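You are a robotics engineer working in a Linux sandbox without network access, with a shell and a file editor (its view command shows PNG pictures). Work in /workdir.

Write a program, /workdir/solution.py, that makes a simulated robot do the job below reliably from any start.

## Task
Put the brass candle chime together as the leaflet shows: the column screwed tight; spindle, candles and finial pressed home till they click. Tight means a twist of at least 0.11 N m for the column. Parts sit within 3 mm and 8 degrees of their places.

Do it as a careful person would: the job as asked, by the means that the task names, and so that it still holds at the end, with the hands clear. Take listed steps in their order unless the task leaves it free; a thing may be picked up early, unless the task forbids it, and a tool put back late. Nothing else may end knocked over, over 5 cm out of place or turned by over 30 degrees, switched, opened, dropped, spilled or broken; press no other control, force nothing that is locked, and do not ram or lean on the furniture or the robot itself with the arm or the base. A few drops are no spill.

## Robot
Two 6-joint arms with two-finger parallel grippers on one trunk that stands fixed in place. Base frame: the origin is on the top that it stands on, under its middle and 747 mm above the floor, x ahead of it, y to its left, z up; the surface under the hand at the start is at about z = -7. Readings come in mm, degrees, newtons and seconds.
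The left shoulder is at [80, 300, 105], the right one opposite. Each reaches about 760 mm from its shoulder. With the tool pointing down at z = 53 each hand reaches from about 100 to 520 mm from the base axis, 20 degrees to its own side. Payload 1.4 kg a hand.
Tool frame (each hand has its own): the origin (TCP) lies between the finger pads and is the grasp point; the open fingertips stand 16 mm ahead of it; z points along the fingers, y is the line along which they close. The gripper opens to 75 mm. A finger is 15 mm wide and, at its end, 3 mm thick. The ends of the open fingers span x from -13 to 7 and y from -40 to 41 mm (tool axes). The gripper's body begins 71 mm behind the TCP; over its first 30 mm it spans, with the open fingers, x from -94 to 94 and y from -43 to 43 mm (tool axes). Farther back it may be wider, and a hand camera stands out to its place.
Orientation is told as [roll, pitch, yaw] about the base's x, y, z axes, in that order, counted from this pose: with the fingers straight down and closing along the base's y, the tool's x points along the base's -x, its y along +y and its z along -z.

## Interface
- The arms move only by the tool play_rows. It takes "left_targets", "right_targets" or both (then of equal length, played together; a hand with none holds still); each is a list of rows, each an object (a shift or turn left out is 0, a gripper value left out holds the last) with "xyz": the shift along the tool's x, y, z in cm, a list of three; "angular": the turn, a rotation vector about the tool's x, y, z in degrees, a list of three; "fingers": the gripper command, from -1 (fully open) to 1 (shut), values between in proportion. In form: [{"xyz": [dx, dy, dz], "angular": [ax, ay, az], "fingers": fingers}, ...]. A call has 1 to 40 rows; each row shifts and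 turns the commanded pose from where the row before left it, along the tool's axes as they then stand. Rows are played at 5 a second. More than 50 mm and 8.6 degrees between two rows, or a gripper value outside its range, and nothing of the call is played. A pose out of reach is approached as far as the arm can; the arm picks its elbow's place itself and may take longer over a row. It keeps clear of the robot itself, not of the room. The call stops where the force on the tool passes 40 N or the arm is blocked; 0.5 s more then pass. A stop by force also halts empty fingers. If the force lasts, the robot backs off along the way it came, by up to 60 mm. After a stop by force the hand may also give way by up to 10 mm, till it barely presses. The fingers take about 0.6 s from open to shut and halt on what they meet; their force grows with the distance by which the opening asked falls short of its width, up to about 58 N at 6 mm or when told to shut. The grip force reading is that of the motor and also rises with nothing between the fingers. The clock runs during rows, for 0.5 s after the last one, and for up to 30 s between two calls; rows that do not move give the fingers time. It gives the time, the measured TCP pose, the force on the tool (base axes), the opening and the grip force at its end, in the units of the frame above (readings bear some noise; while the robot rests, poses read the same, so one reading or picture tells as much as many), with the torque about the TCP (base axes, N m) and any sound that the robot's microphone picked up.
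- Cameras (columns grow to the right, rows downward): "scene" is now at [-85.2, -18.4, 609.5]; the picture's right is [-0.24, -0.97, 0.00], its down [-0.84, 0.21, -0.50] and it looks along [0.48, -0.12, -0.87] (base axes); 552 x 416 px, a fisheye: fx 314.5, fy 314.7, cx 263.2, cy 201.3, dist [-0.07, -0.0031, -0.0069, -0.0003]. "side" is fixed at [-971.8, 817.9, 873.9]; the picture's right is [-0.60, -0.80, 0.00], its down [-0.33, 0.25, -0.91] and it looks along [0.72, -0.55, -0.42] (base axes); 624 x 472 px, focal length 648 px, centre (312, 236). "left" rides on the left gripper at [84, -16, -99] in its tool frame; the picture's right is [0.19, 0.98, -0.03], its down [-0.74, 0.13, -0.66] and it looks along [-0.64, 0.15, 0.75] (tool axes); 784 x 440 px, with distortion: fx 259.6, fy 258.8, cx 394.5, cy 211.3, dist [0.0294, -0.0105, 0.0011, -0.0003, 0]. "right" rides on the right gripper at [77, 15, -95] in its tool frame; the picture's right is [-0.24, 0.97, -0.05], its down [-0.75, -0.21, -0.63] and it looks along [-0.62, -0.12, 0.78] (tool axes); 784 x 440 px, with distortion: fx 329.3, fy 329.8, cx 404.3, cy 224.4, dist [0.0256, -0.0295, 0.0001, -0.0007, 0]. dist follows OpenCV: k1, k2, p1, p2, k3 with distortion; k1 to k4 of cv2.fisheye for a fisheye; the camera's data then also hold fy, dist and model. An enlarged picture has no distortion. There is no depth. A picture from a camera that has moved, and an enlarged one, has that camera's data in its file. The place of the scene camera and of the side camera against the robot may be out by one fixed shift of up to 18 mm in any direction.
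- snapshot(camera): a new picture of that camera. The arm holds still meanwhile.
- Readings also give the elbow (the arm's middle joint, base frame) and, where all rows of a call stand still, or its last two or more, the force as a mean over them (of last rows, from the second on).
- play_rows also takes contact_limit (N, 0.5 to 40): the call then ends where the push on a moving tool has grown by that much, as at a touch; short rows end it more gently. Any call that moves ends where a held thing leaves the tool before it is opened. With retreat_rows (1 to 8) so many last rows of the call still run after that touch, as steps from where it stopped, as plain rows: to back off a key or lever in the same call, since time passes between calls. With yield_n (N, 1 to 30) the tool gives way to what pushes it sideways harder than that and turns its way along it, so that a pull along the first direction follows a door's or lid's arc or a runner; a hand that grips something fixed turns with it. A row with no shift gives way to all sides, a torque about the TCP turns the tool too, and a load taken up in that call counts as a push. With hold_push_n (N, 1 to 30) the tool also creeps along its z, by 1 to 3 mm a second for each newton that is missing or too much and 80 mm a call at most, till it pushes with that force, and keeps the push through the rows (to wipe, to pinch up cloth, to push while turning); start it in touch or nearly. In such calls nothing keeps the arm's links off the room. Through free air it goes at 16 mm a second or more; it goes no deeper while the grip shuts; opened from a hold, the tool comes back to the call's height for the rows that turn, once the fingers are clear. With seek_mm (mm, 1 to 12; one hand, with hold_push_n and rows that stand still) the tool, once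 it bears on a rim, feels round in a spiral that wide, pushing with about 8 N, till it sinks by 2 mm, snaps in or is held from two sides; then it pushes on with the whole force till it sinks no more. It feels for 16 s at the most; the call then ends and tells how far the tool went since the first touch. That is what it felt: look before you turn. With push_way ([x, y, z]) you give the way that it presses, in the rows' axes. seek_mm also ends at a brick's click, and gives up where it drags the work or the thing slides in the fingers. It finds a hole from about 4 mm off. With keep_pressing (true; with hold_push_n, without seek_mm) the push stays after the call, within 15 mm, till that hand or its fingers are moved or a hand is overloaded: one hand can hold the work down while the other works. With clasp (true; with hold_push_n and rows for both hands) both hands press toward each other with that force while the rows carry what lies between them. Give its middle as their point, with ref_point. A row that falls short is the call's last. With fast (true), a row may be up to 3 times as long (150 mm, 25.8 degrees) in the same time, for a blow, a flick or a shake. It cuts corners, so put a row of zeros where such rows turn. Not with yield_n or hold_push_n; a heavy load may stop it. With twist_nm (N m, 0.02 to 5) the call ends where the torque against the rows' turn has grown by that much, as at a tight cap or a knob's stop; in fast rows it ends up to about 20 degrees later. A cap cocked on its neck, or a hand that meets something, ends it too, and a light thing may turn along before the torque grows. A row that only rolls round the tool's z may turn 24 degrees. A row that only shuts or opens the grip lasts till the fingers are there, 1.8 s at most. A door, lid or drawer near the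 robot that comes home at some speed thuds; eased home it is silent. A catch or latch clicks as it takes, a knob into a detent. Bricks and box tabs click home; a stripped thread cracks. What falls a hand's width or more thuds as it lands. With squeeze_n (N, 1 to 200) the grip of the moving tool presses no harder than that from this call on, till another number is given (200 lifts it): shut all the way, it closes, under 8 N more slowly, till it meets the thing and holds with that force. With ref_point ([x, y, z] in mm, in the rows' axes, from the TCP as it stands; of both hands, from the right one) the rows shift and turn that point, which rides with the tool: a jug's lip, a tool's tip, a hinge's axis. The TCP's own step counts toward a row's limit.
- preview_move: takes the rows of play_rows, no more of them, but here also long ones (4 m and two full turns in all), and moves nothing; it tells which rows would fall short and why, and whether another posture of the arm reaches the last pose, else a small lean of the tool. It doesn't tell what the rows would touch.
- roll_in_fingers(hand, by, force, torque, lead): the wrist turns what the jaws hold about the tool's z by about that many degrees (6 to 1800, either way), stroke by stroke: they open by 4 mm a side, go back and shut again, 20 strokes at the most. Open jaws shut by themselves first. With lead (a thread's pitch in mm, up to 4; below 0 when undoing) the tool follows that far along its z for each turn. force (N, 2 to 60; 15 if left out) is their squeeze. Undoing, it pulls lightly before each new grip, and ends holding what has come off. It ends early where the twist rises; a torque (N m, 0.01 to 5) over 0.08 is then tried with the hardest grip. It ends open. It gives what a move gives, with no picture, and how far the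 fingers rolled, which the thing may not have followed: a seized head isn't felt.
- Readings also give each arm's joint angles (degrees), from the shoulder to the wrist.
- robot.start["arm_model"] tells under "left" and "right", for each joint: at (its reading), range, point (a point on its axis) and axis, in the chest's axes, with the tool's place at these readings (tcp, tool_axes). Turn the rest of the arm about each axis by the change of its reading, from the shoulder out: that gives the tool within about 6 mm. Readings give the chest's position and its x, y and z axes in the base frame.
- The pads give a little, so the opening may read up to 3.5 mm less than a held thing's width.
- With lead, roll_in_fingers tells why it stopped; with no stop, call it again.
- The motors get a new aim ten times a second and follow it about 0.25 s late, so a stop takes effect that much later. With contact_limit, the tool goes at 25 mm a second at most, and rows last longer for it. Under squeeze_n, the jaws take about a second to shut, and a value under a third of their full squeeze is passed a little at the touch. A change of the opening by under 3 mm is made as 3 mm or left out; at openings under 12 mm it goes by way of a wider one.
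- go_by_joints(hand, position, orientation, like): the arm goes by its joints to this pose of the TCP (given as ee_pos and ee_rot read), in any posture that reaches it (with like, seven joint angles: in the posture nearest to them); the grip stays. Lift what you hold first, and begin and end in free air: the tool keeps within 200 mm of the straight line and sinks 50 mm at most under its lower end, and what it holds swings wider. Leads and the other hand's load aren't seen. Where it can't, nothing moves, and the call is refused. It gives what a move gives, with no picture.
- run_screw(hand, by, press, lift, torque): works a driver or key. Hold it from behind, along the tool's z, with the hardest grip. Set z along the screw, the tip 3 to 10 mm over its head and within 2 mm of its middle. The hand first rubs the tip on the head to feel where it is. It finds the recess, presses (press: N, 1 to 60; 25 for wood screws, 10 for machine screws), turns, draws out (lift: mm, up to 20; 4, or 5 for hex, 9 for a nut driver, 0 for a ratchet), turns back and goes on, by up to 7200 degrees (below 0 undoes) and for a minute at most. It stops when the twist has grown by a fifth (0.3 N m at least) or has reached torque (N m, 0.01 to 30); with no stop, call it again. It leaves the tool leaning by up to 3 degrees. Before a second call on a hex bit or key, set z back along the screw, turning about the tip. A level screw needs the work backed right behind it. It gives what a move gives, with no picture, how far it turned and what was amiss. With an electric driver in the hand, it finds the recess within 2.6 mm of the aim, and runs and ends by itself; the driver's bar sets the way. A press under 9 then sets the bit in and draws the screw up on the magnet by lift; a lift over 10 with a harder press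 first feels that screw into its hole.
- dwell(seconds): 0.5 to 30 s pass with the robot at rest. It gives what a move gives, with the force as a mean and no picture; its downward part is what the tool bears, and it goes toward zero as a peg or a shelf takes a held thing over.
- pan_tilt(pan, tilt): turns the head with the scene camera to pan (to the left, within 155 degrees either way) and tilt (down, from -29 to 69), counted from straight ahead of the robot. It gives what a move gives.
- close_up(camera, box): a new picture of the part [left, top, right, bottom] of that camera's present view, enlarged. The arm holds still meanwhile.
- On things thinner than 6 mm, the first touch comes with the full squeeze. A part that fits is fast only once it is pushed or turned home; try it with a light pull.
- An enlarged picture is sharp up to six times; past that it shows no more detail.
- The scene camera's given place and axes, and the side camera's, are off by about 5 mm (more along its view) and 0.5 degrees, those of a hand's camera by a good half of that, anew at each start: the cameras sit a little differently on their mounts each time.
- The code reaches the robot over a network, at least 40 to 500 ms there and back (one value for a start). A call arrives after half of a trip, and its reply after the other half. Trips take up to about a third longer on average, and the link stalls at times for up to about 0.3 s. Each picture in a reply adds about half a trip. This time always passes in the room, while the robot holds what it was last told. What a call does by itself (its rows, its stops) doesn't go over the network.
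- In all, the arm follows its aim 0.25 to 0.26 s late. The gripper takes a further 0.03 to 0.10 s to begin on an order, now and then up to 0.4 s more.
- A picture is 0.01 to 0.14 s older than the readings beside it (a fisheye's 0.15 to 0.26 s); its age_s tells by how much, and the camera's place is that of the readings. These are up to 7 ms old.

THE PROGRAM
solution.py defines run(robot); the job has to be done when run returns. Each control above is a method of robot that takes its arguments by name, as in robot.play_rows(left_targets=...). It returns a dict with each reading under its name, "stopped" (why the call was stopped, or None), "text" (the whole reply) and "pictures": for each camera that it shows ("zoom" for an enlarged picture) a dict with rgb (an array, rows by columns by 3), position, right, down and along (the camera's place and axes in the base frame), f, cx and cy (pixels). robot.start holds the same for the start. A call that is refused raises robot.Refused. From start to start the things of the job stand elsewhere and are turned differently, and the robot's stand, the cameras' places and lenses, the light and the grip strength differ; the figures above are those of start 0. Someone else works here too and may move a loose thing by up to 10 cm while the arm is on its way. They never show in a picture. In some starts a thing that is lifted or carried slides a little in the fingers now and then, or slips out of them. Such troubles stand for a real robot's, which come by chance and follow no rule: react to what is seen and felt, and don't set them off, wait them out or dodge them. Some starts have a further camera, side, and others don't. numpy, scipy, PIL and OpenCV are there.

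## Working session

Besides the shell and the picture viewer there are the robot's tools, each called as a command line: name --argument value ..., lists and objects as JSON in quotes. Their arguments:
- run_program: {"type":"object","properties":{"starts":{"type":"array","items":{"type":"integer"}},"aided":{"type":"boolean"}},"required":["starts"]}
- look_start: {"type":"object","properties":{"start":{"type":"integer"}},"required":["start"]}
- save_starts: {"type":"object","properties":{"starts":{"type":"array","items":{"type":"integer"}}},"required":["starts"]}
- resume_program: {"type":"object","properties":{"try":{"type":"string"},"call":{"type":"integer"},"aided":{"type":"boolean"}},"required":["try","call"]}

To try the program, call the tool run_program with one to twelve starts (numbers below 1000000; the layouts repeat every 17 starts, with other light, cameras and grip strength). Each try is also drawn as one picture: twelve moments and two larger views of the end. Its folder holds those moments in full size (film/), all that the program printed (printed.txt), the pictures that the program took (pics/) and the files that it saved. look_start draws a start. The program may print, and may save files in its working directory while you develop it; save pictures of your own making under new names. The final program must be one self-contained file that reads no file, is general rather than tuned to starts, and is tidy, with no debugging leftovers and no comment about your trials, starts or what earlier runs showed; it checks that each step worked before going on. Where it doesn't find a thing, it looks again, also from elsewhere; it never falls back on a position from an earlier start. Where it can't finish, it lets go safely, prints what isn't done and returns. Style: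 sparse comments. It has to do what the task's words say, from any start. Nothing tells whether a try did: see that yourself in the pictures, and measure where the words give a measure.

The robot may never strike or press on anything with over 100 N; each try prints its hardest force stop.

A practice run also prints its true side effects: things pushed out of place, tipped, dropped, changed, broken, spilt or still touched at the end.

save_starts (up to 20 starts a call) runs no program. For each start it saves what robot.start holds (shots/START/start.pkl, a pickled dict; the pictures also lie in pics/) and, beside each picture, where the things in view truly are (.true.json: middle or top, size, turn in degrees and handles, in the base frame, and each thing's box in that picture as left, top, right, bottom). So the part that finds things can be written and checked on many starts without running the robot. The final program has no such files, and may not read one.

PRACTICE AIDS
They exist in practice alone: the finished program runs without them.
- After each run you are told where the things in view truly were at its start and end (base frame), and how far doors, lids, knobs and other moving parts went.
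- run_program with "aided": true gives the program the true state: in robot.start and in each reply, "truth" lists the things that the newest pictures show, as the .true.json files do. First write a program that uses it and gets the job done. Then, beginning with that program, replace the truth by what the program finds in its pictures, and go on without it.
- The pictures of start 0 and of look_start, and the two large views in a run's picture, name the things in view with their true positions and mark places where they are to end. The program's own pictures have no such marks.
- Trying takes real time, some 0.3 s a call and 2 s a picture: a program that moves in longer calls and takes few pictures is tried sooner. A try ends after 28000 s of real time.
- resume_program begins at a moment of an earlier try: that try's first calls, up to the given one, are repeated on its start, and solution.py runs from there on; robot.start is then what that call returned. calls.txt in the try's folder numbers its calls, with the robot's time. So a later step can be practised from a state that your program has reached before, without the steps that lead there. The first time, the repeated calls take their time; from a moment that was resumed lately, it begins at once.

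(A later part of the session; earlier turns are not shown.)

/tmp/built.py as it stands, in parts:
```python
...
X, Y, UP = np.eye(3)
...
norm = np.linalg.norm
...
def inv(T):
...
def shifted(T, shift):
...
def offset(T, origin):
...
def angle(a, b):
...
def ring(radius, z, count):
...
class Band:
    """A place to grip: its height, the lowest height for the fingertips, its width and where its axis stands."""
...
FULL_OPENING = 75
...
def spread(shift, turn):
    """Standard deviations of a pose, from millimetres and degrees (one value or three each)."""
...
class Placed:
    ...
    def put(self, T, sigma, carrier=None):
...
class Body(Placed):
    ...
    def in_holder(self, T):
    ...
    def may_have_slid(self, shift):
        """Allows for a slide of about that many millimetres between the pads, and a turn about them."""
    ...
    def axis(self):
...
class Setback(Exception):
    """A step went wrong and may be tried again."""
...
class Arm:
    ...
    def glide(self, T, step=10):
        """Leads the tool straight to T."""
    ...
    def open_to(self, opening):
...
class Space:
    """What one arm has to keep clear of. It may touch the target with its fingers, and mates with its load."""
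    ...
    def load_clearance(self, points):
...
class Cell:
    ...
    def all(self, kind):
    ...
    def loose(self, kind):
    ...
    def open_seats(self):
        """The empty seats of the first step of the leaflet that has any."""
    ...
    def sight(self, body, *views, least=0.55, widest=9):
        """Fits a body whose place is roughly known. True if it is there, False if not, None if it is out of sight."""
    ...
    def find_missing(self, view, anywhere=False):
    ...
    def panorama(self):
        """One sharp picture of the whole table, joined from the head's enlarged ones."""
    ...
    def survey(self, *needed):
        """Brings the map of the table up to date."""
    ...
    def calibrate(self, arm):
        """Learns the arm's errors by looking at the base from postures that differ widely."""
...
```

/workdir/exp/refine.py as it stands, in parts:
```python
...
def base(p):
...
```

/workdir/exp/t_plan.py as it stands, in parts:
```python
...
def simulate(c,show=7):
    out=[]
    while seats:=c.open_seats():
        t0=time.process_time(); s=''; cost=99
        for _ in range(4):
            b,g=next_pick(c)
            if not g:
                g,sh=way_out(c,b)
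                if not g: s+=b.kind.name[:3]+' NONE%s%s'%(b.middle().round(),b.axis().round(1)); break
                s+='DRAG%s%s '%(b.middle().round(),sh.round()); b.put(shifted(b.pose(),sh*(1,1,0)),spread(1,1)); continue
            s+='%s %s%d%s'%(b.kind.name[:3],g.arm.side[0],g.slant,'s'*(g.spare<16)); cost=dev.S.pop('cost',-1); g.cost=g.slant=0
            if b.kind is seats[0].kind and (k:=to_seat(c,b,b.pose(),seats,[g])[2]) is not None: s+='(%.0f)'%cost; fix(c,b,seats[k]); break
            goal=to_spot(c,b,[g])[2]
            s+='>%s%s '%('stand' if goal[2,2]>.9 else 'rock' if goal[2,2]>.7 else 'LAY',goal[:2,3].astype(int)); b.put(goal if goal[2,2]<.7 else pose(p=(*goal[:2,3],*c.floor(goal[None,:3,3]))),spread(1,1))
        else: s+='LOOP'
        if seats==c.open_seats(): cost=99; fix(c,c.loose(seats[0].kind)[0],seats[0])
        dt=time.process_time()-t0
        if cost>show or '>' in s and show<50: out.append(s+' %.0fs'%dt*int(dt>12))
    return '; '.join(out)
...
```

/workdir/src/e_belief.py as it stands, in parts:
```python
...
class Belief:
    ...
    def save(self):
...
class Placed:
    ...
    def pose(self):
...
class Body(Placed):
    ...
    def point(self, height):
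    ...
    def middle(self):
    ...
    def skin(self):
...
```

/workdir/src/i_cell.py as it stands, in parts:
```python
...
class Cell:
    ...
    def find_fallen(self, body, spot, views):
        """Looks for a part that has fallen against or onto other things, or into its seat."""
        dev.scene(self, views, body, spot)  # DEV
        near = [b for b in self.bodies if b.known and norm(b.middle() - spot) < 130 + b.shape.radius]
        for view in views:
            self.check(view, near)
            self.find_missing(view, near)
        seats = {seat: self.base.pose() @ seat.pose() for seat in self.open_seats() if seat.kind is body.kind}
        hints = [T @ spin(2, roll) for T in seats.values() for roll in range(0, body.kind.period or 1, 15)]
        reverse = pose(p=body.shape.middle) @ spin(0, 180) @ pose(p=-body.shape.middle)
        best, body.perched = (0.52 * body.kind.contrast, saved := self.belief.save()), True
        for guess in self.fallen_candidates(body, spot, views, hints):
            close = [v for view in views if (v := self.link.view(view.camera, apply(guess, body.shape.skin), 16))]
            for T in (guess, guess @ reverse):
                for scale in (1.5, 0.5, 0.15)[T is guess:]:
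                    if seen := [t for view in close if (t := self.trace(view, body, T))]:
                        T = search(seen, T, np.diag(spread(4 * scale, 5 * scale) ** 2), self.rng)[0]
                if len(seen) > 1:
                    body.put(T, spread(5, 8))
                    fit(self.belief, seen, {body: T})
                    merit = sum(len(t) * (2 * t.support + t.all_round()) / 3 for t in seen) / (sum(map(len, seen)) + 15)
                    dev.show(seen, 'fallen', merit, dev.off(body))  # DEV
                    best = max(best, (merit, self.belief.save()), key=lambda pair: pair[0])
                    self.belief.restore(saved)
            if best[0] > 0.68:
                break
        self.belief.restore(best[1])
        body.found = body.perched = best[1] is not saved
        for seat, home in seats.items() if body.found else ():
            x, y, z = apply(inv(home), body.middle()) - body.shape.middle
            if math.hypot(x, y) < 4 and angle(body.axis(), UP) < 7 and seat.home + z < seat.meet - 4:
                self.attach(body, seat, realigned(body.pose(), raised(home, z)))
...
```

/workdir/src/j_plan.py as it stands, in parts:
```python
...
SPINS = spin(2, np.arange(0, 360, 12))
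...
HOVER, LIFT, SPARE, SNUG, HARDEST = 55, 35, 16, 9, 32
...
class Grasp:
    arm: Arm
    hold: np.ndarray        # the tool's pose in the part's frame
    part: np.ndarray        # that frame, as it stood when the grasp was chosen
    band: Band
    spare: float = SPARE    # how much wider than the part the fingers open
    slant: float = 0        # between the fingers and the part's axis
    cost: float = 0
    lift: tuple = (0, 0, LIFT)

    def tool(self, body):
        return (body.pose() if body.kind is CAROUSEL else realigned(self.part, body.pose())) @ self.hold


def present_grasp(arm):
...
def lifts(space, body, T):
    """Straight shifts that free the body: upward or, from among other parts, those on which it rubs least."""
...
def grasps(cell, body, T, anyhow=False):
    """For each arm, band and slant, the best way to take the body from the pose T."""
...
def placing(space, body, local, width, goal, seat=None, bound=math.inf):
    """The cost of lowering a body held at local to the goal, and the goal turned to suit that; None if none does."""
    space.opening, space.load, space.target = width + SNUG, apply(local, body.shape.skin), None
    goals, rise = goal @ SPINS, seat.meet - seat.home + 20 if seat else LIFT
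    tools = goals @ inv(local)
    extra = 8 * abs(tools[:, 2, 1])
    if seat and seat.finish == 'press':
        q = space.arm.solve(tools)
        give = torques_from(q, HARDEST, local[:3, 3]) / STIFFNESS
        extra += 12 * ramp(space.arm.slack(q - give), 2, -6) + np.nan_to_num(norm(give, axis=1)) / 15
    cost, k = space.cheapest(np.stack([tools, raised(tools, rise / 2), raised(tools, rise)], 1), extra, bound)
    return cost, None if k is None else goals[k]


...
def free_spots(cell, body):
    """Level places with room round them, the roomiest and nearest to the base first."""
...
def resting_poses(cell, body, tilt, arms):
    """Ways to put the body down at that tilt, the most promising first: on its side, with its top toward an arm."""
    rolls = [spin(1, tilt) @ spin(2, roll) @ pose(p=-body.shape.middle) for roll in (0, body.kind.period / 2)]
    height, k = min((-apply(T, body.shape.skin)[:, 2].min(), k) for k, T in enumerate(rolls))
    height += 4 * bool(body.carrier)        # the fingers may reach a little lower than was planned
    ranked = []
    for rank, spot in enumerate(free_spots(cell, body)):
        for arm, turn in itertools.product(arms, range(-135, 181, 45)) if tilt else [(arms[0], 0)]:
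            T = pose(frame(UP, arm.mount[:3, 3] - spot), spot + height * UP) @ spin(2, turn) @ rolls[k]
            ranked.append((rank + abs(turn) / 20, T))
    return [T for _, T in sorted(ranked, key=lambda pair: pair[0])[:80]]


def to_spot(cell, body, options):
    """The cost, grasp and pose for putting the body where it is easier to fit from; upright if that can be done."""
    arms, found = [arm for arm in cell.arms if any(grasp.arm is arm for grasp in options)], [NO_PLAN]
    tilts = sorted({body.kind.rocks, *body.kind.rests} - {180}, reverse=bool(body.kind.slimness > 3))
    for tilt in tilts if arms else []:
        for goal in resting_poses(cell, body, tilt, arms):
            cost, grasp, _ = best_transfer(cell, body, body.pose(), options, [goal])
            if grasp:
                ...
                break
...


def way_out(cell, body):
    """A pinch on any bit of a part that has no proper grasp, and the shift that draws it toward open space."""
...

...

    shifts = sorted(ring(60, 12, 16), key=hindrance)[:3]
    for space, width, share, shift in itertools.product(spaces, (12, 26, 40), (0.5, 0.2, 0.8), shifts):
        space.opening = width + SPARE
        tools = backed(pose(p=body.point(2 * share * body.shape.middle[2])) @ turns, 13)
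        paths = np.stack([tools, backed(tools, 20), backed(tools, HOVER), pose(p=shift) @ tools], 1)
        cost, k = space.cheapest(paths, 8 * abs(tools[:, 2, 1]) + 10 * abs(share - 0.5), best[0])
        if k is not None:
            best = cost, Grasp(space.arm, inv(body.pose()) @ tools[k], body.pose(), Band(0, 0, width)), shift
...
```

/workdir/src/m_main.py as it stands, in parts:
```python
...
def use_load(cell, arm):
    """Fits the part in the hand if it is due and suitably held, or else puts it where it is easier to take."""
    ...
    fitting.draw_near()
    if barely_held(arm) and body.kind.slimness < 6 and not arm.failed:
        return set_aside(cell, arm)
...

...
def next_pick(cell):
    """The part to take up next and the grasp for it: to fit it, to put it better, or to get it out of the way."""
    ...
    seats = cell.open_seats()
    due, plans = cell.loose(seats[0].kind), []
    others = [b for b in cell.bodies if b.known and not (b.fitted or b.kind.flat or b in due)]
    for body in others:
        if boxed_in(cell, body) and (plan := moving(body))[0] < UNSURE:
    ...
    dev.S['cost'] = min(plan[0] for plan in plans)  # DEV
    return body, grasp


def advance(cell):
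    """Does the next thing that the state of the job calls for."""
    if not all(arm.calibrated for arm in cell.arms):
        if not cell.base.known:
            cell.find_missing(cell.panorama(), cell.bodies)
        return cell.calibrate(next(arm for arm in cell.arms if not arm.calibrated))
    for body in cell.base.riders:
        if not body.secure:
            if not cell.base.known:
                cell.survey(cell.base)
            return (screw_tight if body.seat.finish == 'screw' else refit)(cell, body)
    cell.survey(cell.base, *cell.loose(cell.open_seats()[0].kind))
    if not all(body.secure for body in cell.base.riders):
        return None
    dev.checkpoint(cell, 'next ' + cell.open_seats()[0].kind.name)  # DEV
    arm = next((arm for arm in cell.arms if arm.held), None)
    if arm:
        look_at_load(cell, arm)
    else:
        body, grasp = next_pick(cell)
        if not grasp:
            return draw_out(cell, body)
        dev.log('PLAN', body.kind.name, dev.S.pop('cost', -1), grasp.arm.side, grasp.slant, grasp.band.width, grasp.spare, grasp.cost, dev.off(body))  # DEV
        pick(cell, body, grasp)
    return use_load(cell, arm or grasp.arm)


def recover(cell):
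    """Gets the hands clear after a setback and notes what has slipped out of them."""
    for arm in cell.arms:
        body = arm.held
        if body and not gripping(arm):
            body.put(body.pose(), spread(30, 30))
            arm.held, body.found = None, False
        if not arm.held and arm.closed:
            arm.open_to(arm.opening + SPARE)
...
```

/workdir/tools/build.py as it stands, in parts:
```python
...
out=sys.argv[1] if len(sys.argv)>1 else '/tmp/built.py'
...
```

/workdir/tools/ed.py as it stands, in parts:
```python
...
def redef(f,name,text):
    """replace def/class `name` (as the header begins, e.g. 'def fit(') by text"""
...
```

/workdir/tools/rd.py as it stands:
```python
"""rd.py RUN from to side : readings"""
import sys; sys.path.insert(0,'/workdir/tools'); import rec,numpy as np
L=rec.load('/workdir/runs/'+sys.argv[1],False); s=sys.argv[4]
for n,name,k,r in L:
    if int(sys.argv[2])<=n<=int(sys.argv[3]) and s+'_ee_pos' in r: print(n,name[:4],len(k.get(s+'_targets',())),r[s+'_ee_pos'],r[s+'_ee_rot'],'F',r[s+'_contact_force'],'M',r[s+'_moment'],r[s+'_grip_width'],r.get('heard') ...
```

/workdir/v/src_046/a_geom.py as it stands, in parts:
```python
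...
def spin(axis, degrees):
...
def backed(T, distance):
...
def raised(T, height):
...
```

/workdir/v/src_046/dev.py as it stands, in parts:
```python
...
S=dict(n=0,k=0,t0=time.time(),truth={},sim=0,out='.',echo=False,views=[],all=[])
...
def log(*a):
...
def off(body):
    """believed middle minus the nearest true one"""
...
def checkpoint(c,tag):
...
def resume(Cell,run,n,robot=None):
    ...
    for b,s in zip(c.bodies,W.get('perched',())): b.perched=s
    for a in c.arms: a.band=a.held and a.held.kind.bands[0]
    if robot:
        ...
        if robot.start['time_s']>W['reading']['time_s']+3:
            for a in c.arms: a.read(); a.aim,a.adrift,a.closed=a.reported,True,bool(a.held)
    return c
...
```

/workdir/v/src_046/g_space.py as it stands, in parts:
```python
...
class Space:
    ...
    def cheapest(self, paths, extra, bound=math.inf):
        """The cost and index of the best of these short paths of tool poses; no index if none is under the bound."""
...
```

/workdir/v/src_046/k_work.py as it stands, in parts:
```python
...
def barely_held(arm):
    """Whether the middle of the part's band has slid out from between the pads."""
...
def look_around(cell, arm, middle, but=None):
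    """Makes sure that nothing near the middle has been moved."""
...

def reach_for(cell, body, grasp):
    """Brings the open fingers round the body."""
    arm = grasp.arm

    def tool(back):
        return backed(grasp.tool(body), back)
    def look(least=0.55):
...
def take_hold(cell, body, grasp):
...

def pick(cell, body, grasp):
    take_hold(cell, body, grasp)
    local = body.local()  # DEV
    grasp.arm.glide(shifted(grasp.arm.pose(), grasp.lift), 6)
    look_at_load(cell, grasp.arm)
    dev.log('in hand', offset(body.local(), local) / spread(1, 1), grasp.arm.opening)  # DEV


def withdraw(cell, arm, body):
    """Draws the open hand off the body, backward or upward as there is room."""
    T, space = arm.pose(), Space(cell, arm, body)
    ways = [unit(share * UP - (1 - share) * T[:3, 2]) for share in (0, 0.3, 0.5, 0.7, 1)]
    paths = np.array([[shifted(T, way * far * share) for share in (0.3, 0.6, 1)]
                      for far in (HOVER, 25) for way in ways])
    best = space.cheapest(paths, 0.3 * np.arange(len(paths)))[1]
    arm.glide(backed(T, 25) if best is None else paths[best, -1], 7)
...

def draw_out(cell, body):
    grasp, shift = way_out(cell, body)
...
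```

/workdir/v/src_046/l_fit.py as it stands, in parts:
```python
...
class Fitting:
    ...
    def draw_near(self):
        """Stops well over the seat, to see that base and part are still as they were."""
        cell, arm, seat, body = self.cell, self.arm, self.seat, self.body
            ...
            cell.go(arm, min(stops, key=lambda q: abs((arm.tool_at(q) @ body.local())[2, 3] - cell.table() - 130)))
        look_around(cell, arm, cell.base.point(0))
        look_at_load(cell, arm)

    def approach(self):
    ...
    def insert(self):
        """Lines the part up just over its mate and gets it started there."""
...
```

```bash
cd /workdir && python3 - <<'E'
import sys; sys.path.insert(0,'tools'); from ed import *
sub('i_cell.py','reverse = pose(p=body.shape.middle) @ spin(0, 180) @ pose(p=-body.shape.middle)','reverse = raised(spin(0, 180), 2 * body.shape.skin[:, 2].mean())')
sub('i_cell.py','''                    best = max(best, (merit, self.belief.save()), key=lambda pair: pair[0])
''','''                    if merit > best[0] + 0.02:
                        best = merit, self.belief.save()
''')
sub('i_cell.py','(0.52 * body.kind.contrast, saved','(0.49 * body.kind.contrast, saved')
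sub('h_find.py','[:5000]','[:7000]')
# placing: may let go a little above the table
sub('j_plan.py','''    tools = goals @ inv(local)
    extra = 8 * abs(tools[:, 2, 1])
''','''    if not seat:
        # Fingers that reach past the part leave it a little over the table; a plan keeps a margin for that.
        goals = np.vstack([raised(goals, h) for h in range(0, 1 + 4 * bool(body.carrier) + 8 * body.perched, 4)])
    tools = goals @ inv(local)
    extra = 8 * abs(tools[:, 2, 1]) + goals[:, 2, 3] - goal[2, 3]
''')
sub('j_plan.py','''    height += 4 * bool(body.carrier)        # the fingers may reach a little lower than was planned
''','')
sub('j_plan.py','''    for space, width, share, shift in itertools.product(spaces, (12, 26, 40), (0.5, 0.2, 0.8), shifts):
        space.opening = width + SPARE
        tools = backed(pose(p=body.point(2 * share * body.shape.middle[2])) @ turns, 13)
        paths = np.stack([tools, backed(tools, 20), backed(tools, HOVER), pose(p=shift) @ tools], 1)
        cost, k = space.cheapest(paths, 8 * abs(tools[:, 2, 1]) + 10 * abs(share - 0.5), best[0])
''','''    for back, space, width, share, shift in itertools.product((13, 17, 20), spaces, (12, 26, 40), (0.5, 0.25, 0.7),
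                                                              shifts):
        space.opening = width + SPARE
        tools = backed(pose(p=body.point(2 * share * body.shape.middle[2])) @ turns, back)
        paths = np.stack([tools, backed(tools, 20), backed(tools, HOVER), pose(p=shift) @ tools], 1)
        cost, k = space.cheapest(paths, 8 * abs(tools[:, 2, 1]) + 10 * abs(share - 0.5) + 2 * back, best[0])
''')
E
grep -n "gripping\|look_at_load" src/*.py | cut -c1-150; bash tools/at.sh 046_start55 323 336 150 | grep -v settle;  bash tools/at.sh 046_start56 896 914 150 | grep -v "settle\|sight"; python3 tools/rd.py 046_start56 824 830 left;  python3 tools/rd.py 046_start56 909 914 left
```

```text
src/k_work.py:6:def gripping(arm):
src/k_work.py:17:def look_at_load(cell, arm):
src/k_work.py:22:        if gripping(arm) and cell.sight(body, cell.look(arm.camera, body), least=least, widest=3):
src/k_work.py:81:    if not gripping(arm):
src/k_work.py:89:    look_at_load(cell, grasp.arm)
src/k_work.py:125:    look_at_load(cell, arm)
src/l_fit.py:84:        look_at_load(cell, arm)
src/l_fit.py:139:            T = self.frame() @ seat.pose(max(self.place()[2] * gripping(arm), seat.home))
src/m_main.py:92:        look_at_load(cell, arm)
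src/m_main.py:106:        if body and not gripping(arm):
323 identify #236 s/bell:0.77(150,0.75) 0.52 0.74 0.58 off [-0.3 0.5 1.6] tilt 77/77
323 CHECKPOINT next bell
323 PLAN bell 3.39 right -24 12 16 2.49 off [-0.3 0.5 1.6] tilt 77/77
326 sight #237 r/bell:0.92(174,0.88) [0.9 -0.6 -1.4] [1.6 2.3 2.3] 0.00
327 sight #238 r/base:0.68(220,0.85) [-0.4 0.1 0.1] [0.8 0.7 0.9] 0.00
327 sight #239 r/candb:0.80(145,0.72) [-0.7 0.9 0.9] [0.8 0.7 0.8] 0.00
327 sight #242 r/bell:0.53(195,1.00) [0. 0.1 -0.5] [0.7 0.7 0.7] 0.00
330 sight #243 r/bell:0.89(173,0.87) [0. -0.2 0.] [1.1 1.6 1.3] 0.00
334 sight #244 r/bell:0.86(158,0.79) [0.3 -0.5 0.1] [1.1 1.4 1.2] 0.00
334 grasp miss [-0.72 -0.61 0.14]
335 closed 18.20 12 [-4.1 0.6 3.]
335 SETBACK the fingers missed the bell
896 CHECKPOINT next candle
896 PUT drag candle left [49.89 33.33 12.]
907 grasp miss [0.07 -1.31 -1.06]
911 grasp miss [-0.04 -0.39 -1.02]
913 >> play_rows stopped in row 9 (left hand): the held thing left the tool; the commanded pose is now the measured one [stopped in row 9 (left hand):
913 SETBACK the left arm stopped in row 9 (left hand): the held thing left the tool; the commanded pose is now the measured one
824 play 2 [377.2, 18.2, 40.6] [-12.0, -17.3, -52.0] F [0.3, 0.7, 0.5] M [0.0, 0.01, 0.01] 42.1 
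826 play 2 [376.2, 16.4, 44.8] [-12.1, -18.0, -52.4] F [-0.3, 0.6, 0.4] M [-0.01, 0.0, 0.0] 0.0 
827 play 12 [409.0, 67.7, 53.1] [-11.1, -17.9, -52.4] F [-0.3, 0.0, 0.2] M [-0.01, 0.01, 0.04] 0.0 
828 play 4 [408.6, 67.0, 44.3] [-11.0, -18.1, -52.5] F [-0.2, -0.8, -0.1] M [-0.01, 0.0, -0.01] 0.0 
829 play 2 [408.0, 69.0, 40.6] [-10.8, -17.9, -52.5] F [0.4, 0.3, 0.7] M [0.03, 0.04, 0.04] 41.8 
830 play 9 [407.1, 87.0, 86.0] [-10.6, -17.2, -52.6] F [-0.3, -0.6, 0.0] M [-0.01, 0.0, 0.04] 41.8 
909 play 2 [346.3, 35.8, 35.1] [-16.7, -12.5, 5.3] F [-0.7, -0.2, 0.0] M [-0.02, 0.01, -0.04] 55.8 
910 play 2 [346.3, 34.9, 35.4] [-16.8, -12.8, 5.0] F [0.3, 0.4, -0.2] M [0.0, 0.02, -0.03] 55.8 
912 play 2 [347.5, 34.9, 35.8] [-16.8, -12.9, 5.1] F [1.1, 1.3, 2.4] M [0.23, 0.11, 0.08] 26.3 
913 play 12 [383.5, 58.6, 46.7] [-17.7, -12.1, 4.8] F [-1.9, 1.2, 0.1] M [-0.03, -0.04, -0.02] 0.0 
914 go_b 0 [383.0, 57.3, 47.7] [-18.1, -12.0, 4.7] F [0.4, -0.4, 0.4] M [-0.01, -0.01, -0.01] 0.0 
```

```bash
cd /workdir && python3 - <<'E'
import sys; sys.path.insert(0,'tools'); from ed import *
redef('k_work.py','def gripping(','''
def gripping(arm):
    return arm.closed and arm.opening > 1.5


def write_off(arm):
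    """Notes that the part is no longer held, and has to be looked for."""
    arm.held.put(arm.held.pose(), spread(30, 30))
    arm.held.found, arm.held = False, None
''')
redef('k_work.py','def look_at_load(','''
def look_at_load(cell, arm):
    """Sees how the part sits in the hand, where it may have slid or swung; False if that can't be made out."""
    body = arm.held
    if not gripping(arm):
        raise Setback(f'the {body.kind.name} has slipped out of the {arm.side} hand')
    for slide, least in ((2, 0.62), (7, 0.55), (12, 0.55)):
        body.may_have_slid(slide)
        if cell.sight(body, cell.look(arm.camera, body), least=least, widest=3):
            return True
    return False
''')
sub('k_work.py','''    reach_for(cell, body, grasp)
    arm.open_to(0)
    dev.log('closed''','''    reach_for(cell, body, grasp)
    if grasp.deeper:
        arm.glide(backed(arm.pose(), -grasp.deeper), 2)
    arm.open_to(0)
    dev.log('closed''')
sub('k_work.py','''    if not gripping(arm):
        raise Setback(f'the fingers missed''','''    if not gripping(arm) or not -6 < arm.opening - grasp.band.width < 4:
        write_off(arm)
        raise Setback(f'the fingers missed''')
redef('k_work.py','def pick(','''
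def pick(cell, body, grasp):
    arm = grasp.arm
    take_hold(cell, body, grasp)
    start, width = arm.pose(), arm.opening
    local = body.local()  # DEV
    arm.glide(shifted(start, grasp.lift), 6)
    firm = abs(arm.opening - width) < 3
    if not (firm and look_at_load(cell, arm)):
        if firm:
            arm.glide(start, 6)
        write_off(arm)
        raise Setback(f'the {body.kind.name} did not come up properly')
    dev.log('in hand', offset(body.local(), local) / spread(1, 1), grasp.arm.opening)  # DEV
''')
redef('k_work.py','def draw_out(','')
sub('j_plan.py','''    lift: tuple = (0, 0, LIFT)
''','''    lift: tuple = (0, 0, LIFT)
    deeper: float = 0       # how far the fingers feel their way on before they shut
''')
redef('j_plan.py','def way_out(','''
def pinch(cell, body):
    """A grasp on any bit of a part that has no proper one, to draw it toward open space; None if there is none."""
    leans = [pose(), *(spin(2, turn) @ spin(1, tilt) for tilt in (18, 36) for turn in range(0, 360, 45))]
    turns, best = (np.array(leans)[:, None] @ spin(1, 180) @ SPINS).reshape(-1, 4, 4), None
    spaces, spots = [Space(cell, arm, body, alone=True) for arm in cell.arms], np.array(free_spots(cell, body))

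    def hindrance(shift):
        room = min(spaces[0].load_clearance(body.skin() + share * shift) - 12 * share for share in (0.2, 0.4, 0.7, 1))
        return norm(spots - body.middle() - shift, axis=1).min() - 8 * room

    shifts = lifts(spaces[0], body, body.pose())[:2] + sorted(ring(60, 12, 16), key=hindrance)[:3]
    skin, extra = body.shape.skin, 8 * abs(turns[:, 2, 1]) + 20 * abs(turns[:, :3, 1] @ body.axis())
    for deeper, space, share, shift in itertools.product((0, 4, 7), spaces, (0.5, 0.3, 0.7, 0.1, 0.85), shifts):
        height = share * skin[:, 2].max()
        band = Band(height, 0, 2 * norm(skin[abs(skin[:, 2] - height) < 5, :2], axis=1).max())
        space.opening = min(band.width + SPARE, FULL_OPENING)
        tools = backed(pose(p=body.point(height)) @ turns, 13 + deeper)
        paths = np.stack([tools, backed(tools, 20), backed(tools, HOVER), pose(p=shift) @ tools], 1)
        cost, k = space.cheapest(paths, extra + 10 * abs(share - 0.5) + 2 * deeper, best.cost if best else math.inf)
        if k is not None:
            best = Grasp(space.arm, inv(body.pose()) @ tools[k], body.pose(), band, SPARE, 0, cost, shift, deeper)
    return best
''')
sub('l_fit.py','''        """Stops well over the seat, to see that base and part are still as they were."""''','''        """Stops well over the seat and sees that the base is still there."""''')
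sub('l_fit.py','''        look_around(cell, arm, cell.base.point(0))
        look_at_load(cell, arm)
''','''        look_around(cell, arm, cell.base.point(0))
''')
sub('m_main.py','if barely_held(arm) and body','if not look_at_load(cell, arm) or barely_held(arm) and body')
sub('m_main.py','''    due, plans = cell.loose(seats[0].kind), []
''','''    due, plans = cell.loose(seats[0].kind), []
    due = [b for b in due if norm(b.middle() - cell.base.middle()) < 125 and not b.in_holder(b.pose())] or due
''')
sub('m_main.py','''    return body, grasp
''','''    grasp = grasp or min(grasps(cell, body, body.pose(), anyhow=True), key=lambda grasp: grasp.cost, default=None)
    return body, grasp or pinch(cell, body)
''')
redef('m_main.py','def advance(','''
def advance(cell):
    """Does the next thing that the state of the job calls for."""
    if not all(arm.calibrated for arm in cell.arms):
        if not cell.base.known:
            cell.find_missing(cell.panorama(), cell.bodies)
        return cell.calibrate(next(arm for arm in cell.arms if not arm.calibrated))
    for arm in cell.arms:
        if arm.held:
            if not all(b.known for b in cell.bodies):
                cell.survey(cell.base)
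            dev.checkpoint(cell, 'held')  # DEV
            return (use_load if look_at_load(cell, arm) else set_aside)(cell, arm)
    if all(body.secure for body in cell.base.riders):
        cell.survey(cell.base, *cell.loose(cell.open_seats()[0].kind))
    elif not cell.base.known:
        cell.survey(cell.base)
    dev.checkpoint(cell, 'next')  # DEV
    for body in cell.base.riders:
        if not body.secure:
            return (screw_tight if body.seat.finish == 'screw' else refit)(cell, body)
    body, grasp = next_pick(cell)
    if not grasp:
        body.found = False
        raise Setback(f'the {body.kind.name} cannot be got at')
    dev.log('PLAN', body.kind.name, min(dev.S.pop('cost', -1), 999), grasp.arm.side, grasp.slant, grasp.band.width, grasp.spare, grasp.cost, dev.off(body), grasp.lift, grasp.deeper)  # DEV
    pick(cell, body, grasp)
    return use_load(cell, grasp.arm)
''')
sub('m_main.py','''        body = arm.held
        if body and not gripping(arm):
            body.put(body.pose(), spread(30, 30))
            arm.held, body.found = None, False
''','''        if arm.held and not gripping(arm):
            write_off(arm)
''')
sub('j_plan.py','''    for tilt in tilts if arms else []:
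''','''    anyhow = [angle(body.local()[:3, 2], -UP)] if body.carrier else []
    for tilt in tilts + anyhow if arms else []:
        if tilt not in tilts and len(found) > 1:
            break
''')
sub('dev.py','a.aim,a.adrift,a.closed=a.reported,True,bool(a.held)','a.aim,a.adrift=a.reported,True')
sub('dev.py','a.band=a.held and a.held.kind.bands[0]','a.band=a.held and a.held.kind.bands[0]; a.closed=bool(a.held)')
sub('/workdir/exp/t_plan.py','''            if not g:
                g,sh=way_out(c,b)
                if not g: s+=b.kind.name[:3]+' NONE%s%s'%(b.middle().round(),b.axis().round(1)); break
                s+='DRAG%s%s '%(b.middle().round(),sh.round()); b.put(shifted(b.pose(),sh*(1,1,0)),spread(1,1)); continue
''','''            if not g: s+=b.kind.name[:3]+' NONE%s%s'%(b.middle().round(),b.axis().round(1)); break
            if dev.S['cost']>1e5:
                s+='ANY%s%s%d '%(b.middle().round(),np.round(g.lift),g.deeper); b.put(g.arm.pose()@inv(g.hold),spread(1,1),g.arm); g.arm.held=b; goal=to_spot(c,b,[present_grasp(g.arm)])[2]; g.arm.held=None
                if goal is None: s+='NOPLACE'; break
                s+='>t%.0f '%angle(goal[:3,2],UP); b.put(goal,spread(1,1)); b.perched=False; continue
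''')
E
python3 tools/build.py /tmp/built.py -u; cat >> exp/t_stuck.py <<'E'
    t0=time.process_time(); g=pinch(c,b); print('   pinch',g and (g.arm.side,g.band,g.cost,g.lift,g.deeper),'%.0fs'%(time.process_time()-t0))
E
cd exp; python3 t_stuck.py 046_start56@815 046_start56@883 046_start56@934 046_start55@848 | grep -v grasps | cut -c1-200; cat t_rand.py
```

```text
unused run
unused numpy
unused __len__
2482 lines
046_start56@815 candle [380.84  20.54  23.16] on base [  1.75 -57.98  25.19] [-0.93 -0.29 -0.23] True off [ 3.8 -1.5 -0.8] tilt 104/104 lifts [array([ 0.,  0., 35.]), array([11.,  3., 33.]), array([ 8
   spot 31.443825821917333 (100, array([171.55, 123.91,   3.82]), array([-0.25, -0.97,  0.  ])) 39s
   pinch ('left', Band(height=np.float64(45.4), lowest=0, width=np.float64(11.800000000000002), place=(0, 0)), np.float64(4.412772515040077), array([ 0.,  0., 35.]), 0) 0s
046_start56@883 candle [368.42  15.86  17.35] on base [  9.36 -46.68  19.47] [-0.93  0.36  0.04] False off [ 1.4 -4.1  1.3] tilt 88/90 lifts [array([ 6., 22., 27.]), array([20., 20., 35.]), array([ 8.
   spot inf None 52s
   pinch ('right', Band(height=np.float64(45.4), lowest=0, width=np.float64(11.800000000000002), place=(0, 0)), np.float64(6.700249898073379), array([ 5.8 , 21.64, 26.89]), 0) 2s
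046_start56@934 candle [435.64  55.93   4.02] on base [ -18.73 -113.43    6.13] [-0.85 -0.53  0.  ] True off [ 2.6 -1.1  0. ] tilt 90/90 lifts [array([ 0.,  0., 35.])]
   spot inf None 0s
   pinch ('left', Band(height=np.float64(27.24), lowest=0, width=np.float64(11.800000000000002), place=(0, 0)), np.float64(23.66285813076371), array([ 0.,  0., 35.]), 7) 4s
046_start55@848 finial [ 465.58 -138.54    7.23] on base [  35.19 -189.68   10.4 ] [-0.33  0.85 -0.41] False off [-0.4 -1.5  0.2] tilt 114/114 lifts [array([ 0.,  0., 35.])]
   spot inf None 1s
   pinch ('right', Band(height=np.float64(25.2), lowest=0, width=np.float64(18.6), place=(0, 0)), np.float64(28.810302573245924), array([ 0.,  0., 35.]), 7) 7s
from t_plan import *
def scatter(c,b,centre,r,rng,tilt):
    others=np.vstack([o.skin() for o in c.bodies if o is not b and o.kind.colour!='wood']+[FIXED.skin[FIXED.skin[:,2]<20],c.clutter]); tree=cKDTree(others[others[:,2]<c.table()+110][:,:2]); leaf=c.all(LEAFLET)[0]
    for _ in range(3000):
        p=centre+heading(rng.uniform(0,360))*r*rng.uniform(0,1)**.5
        rolls=[spin(2,rng.uniform(0,360))@spin(1,tilt)@spin(2,roll)@pose(p=-b.shape.middle) for roll in (0,b.kind.period/2)]
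        T=max(rolls,key=lambda T:apply(T,b.shape.skin)[:,2].min()); T=shifted(T,p); s=apply(T,b.shape.skin); f=c.floor(s)
        if np.ptp(f)>0 or f[0]>c.table()+9 or tree.query(s[:,:2])[0].min()<12 or p[0]<70 or apply(inv(leaf.pose()),p)[0]>0 or norm(abs(p[:2])-SHOULDER)<90 or (p[0]<125 and 160<abs(p[1])<420): continue
        b.put(raised(T,f[0]-s[:,2].min()),spread(1,1)); return
def make(seed):
    rng=np.random.default_rng(seed); c=world(seed%17); B=c.boards[0].pose()
    if B[1,0]>0: B=B@spin(2,180)
    scatter(c,c.all(COLUMN)[0],apply(B,(-70,-50,0)),200,rng,89); scatter(c,c.all(FINIAL)[0],apply(B,(-80,-20,0)),190,rng,85)
    scatter(c,c.all(CAROUSEL)[0],apply(B,(30,-100,0)),170,rng,123*(rng.random()<.2))
    for b in c.all(BELL): scatter(c,b,c.boards[1].middle(),260,rng,115*(rng.random()<.1))
    if rng.random()<.3: b=c.all(CANDLE)[0]; scatter(c,b,b.middle(),100,rng,90)
    if rng.random()<.15: b=c.all(SPINDLE)[0]; scatter(c,b,b.middle(),100,rng,93)
    return c
if __name__=='__main__':
  for s in map(int,sys.argv[1:]): print(s,simulate(make(s),18),flush=True)
```

```bash
cd /workdir && ls tools src v && wc -l src/*.py && cat solution.py
```

```text
src:
__pycache__
a_geom.py
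b_shape.py
c_parts.py
d_view.py
dev.py
e_belief.py
f_arm.py
g_space.py
h_find.py
i_cell.py
j_plan.py
k_work.py
l_fit.py
m_main.py

tools:
__pycache__
at.sh
build.py
dev_sol.sh
ed.py
lg.sh
mont.py
plans.sh
rand.sh
rd.py
rec.py
scenes.sh
st.sh
summ.py
world.py

v:
a.png
b.png
b1.png
b2.png
b3.png
c.png
fallback_041.py
m.jpg
m.png
scenes
sights
src_044
src_046
   113 src/a_geom.py
   128 src/b_shape.py
   184 src/c_parts.py
   132 src/d_view.py
   134 src/dev.py
   273 src/e_belief.py
   316 src/f_arm.py
   128 src/g_space.py
    94 src/h_find.py
   423 src/i_cell.py
   219 src/j_plan.py
   155 src/k_work.py
   193 src/l_fit.py
   168 src/m_main.py
  2660 total
import sys,os; sys.path.insert(0,'/workdir/src')
import m_main,dev
def run(robot):
    k=int(os.getcwd().split('start')[-1]); dev.S['most']=1
    dev.butter(m_main,[['spindle','bell','candle','finial'],['carousel','fan wheel','finial'],['column','candle','fan wheel'],['bell','carousel','finial']][k%4],k)
    m_main.run(dev.Tap(robot))
```

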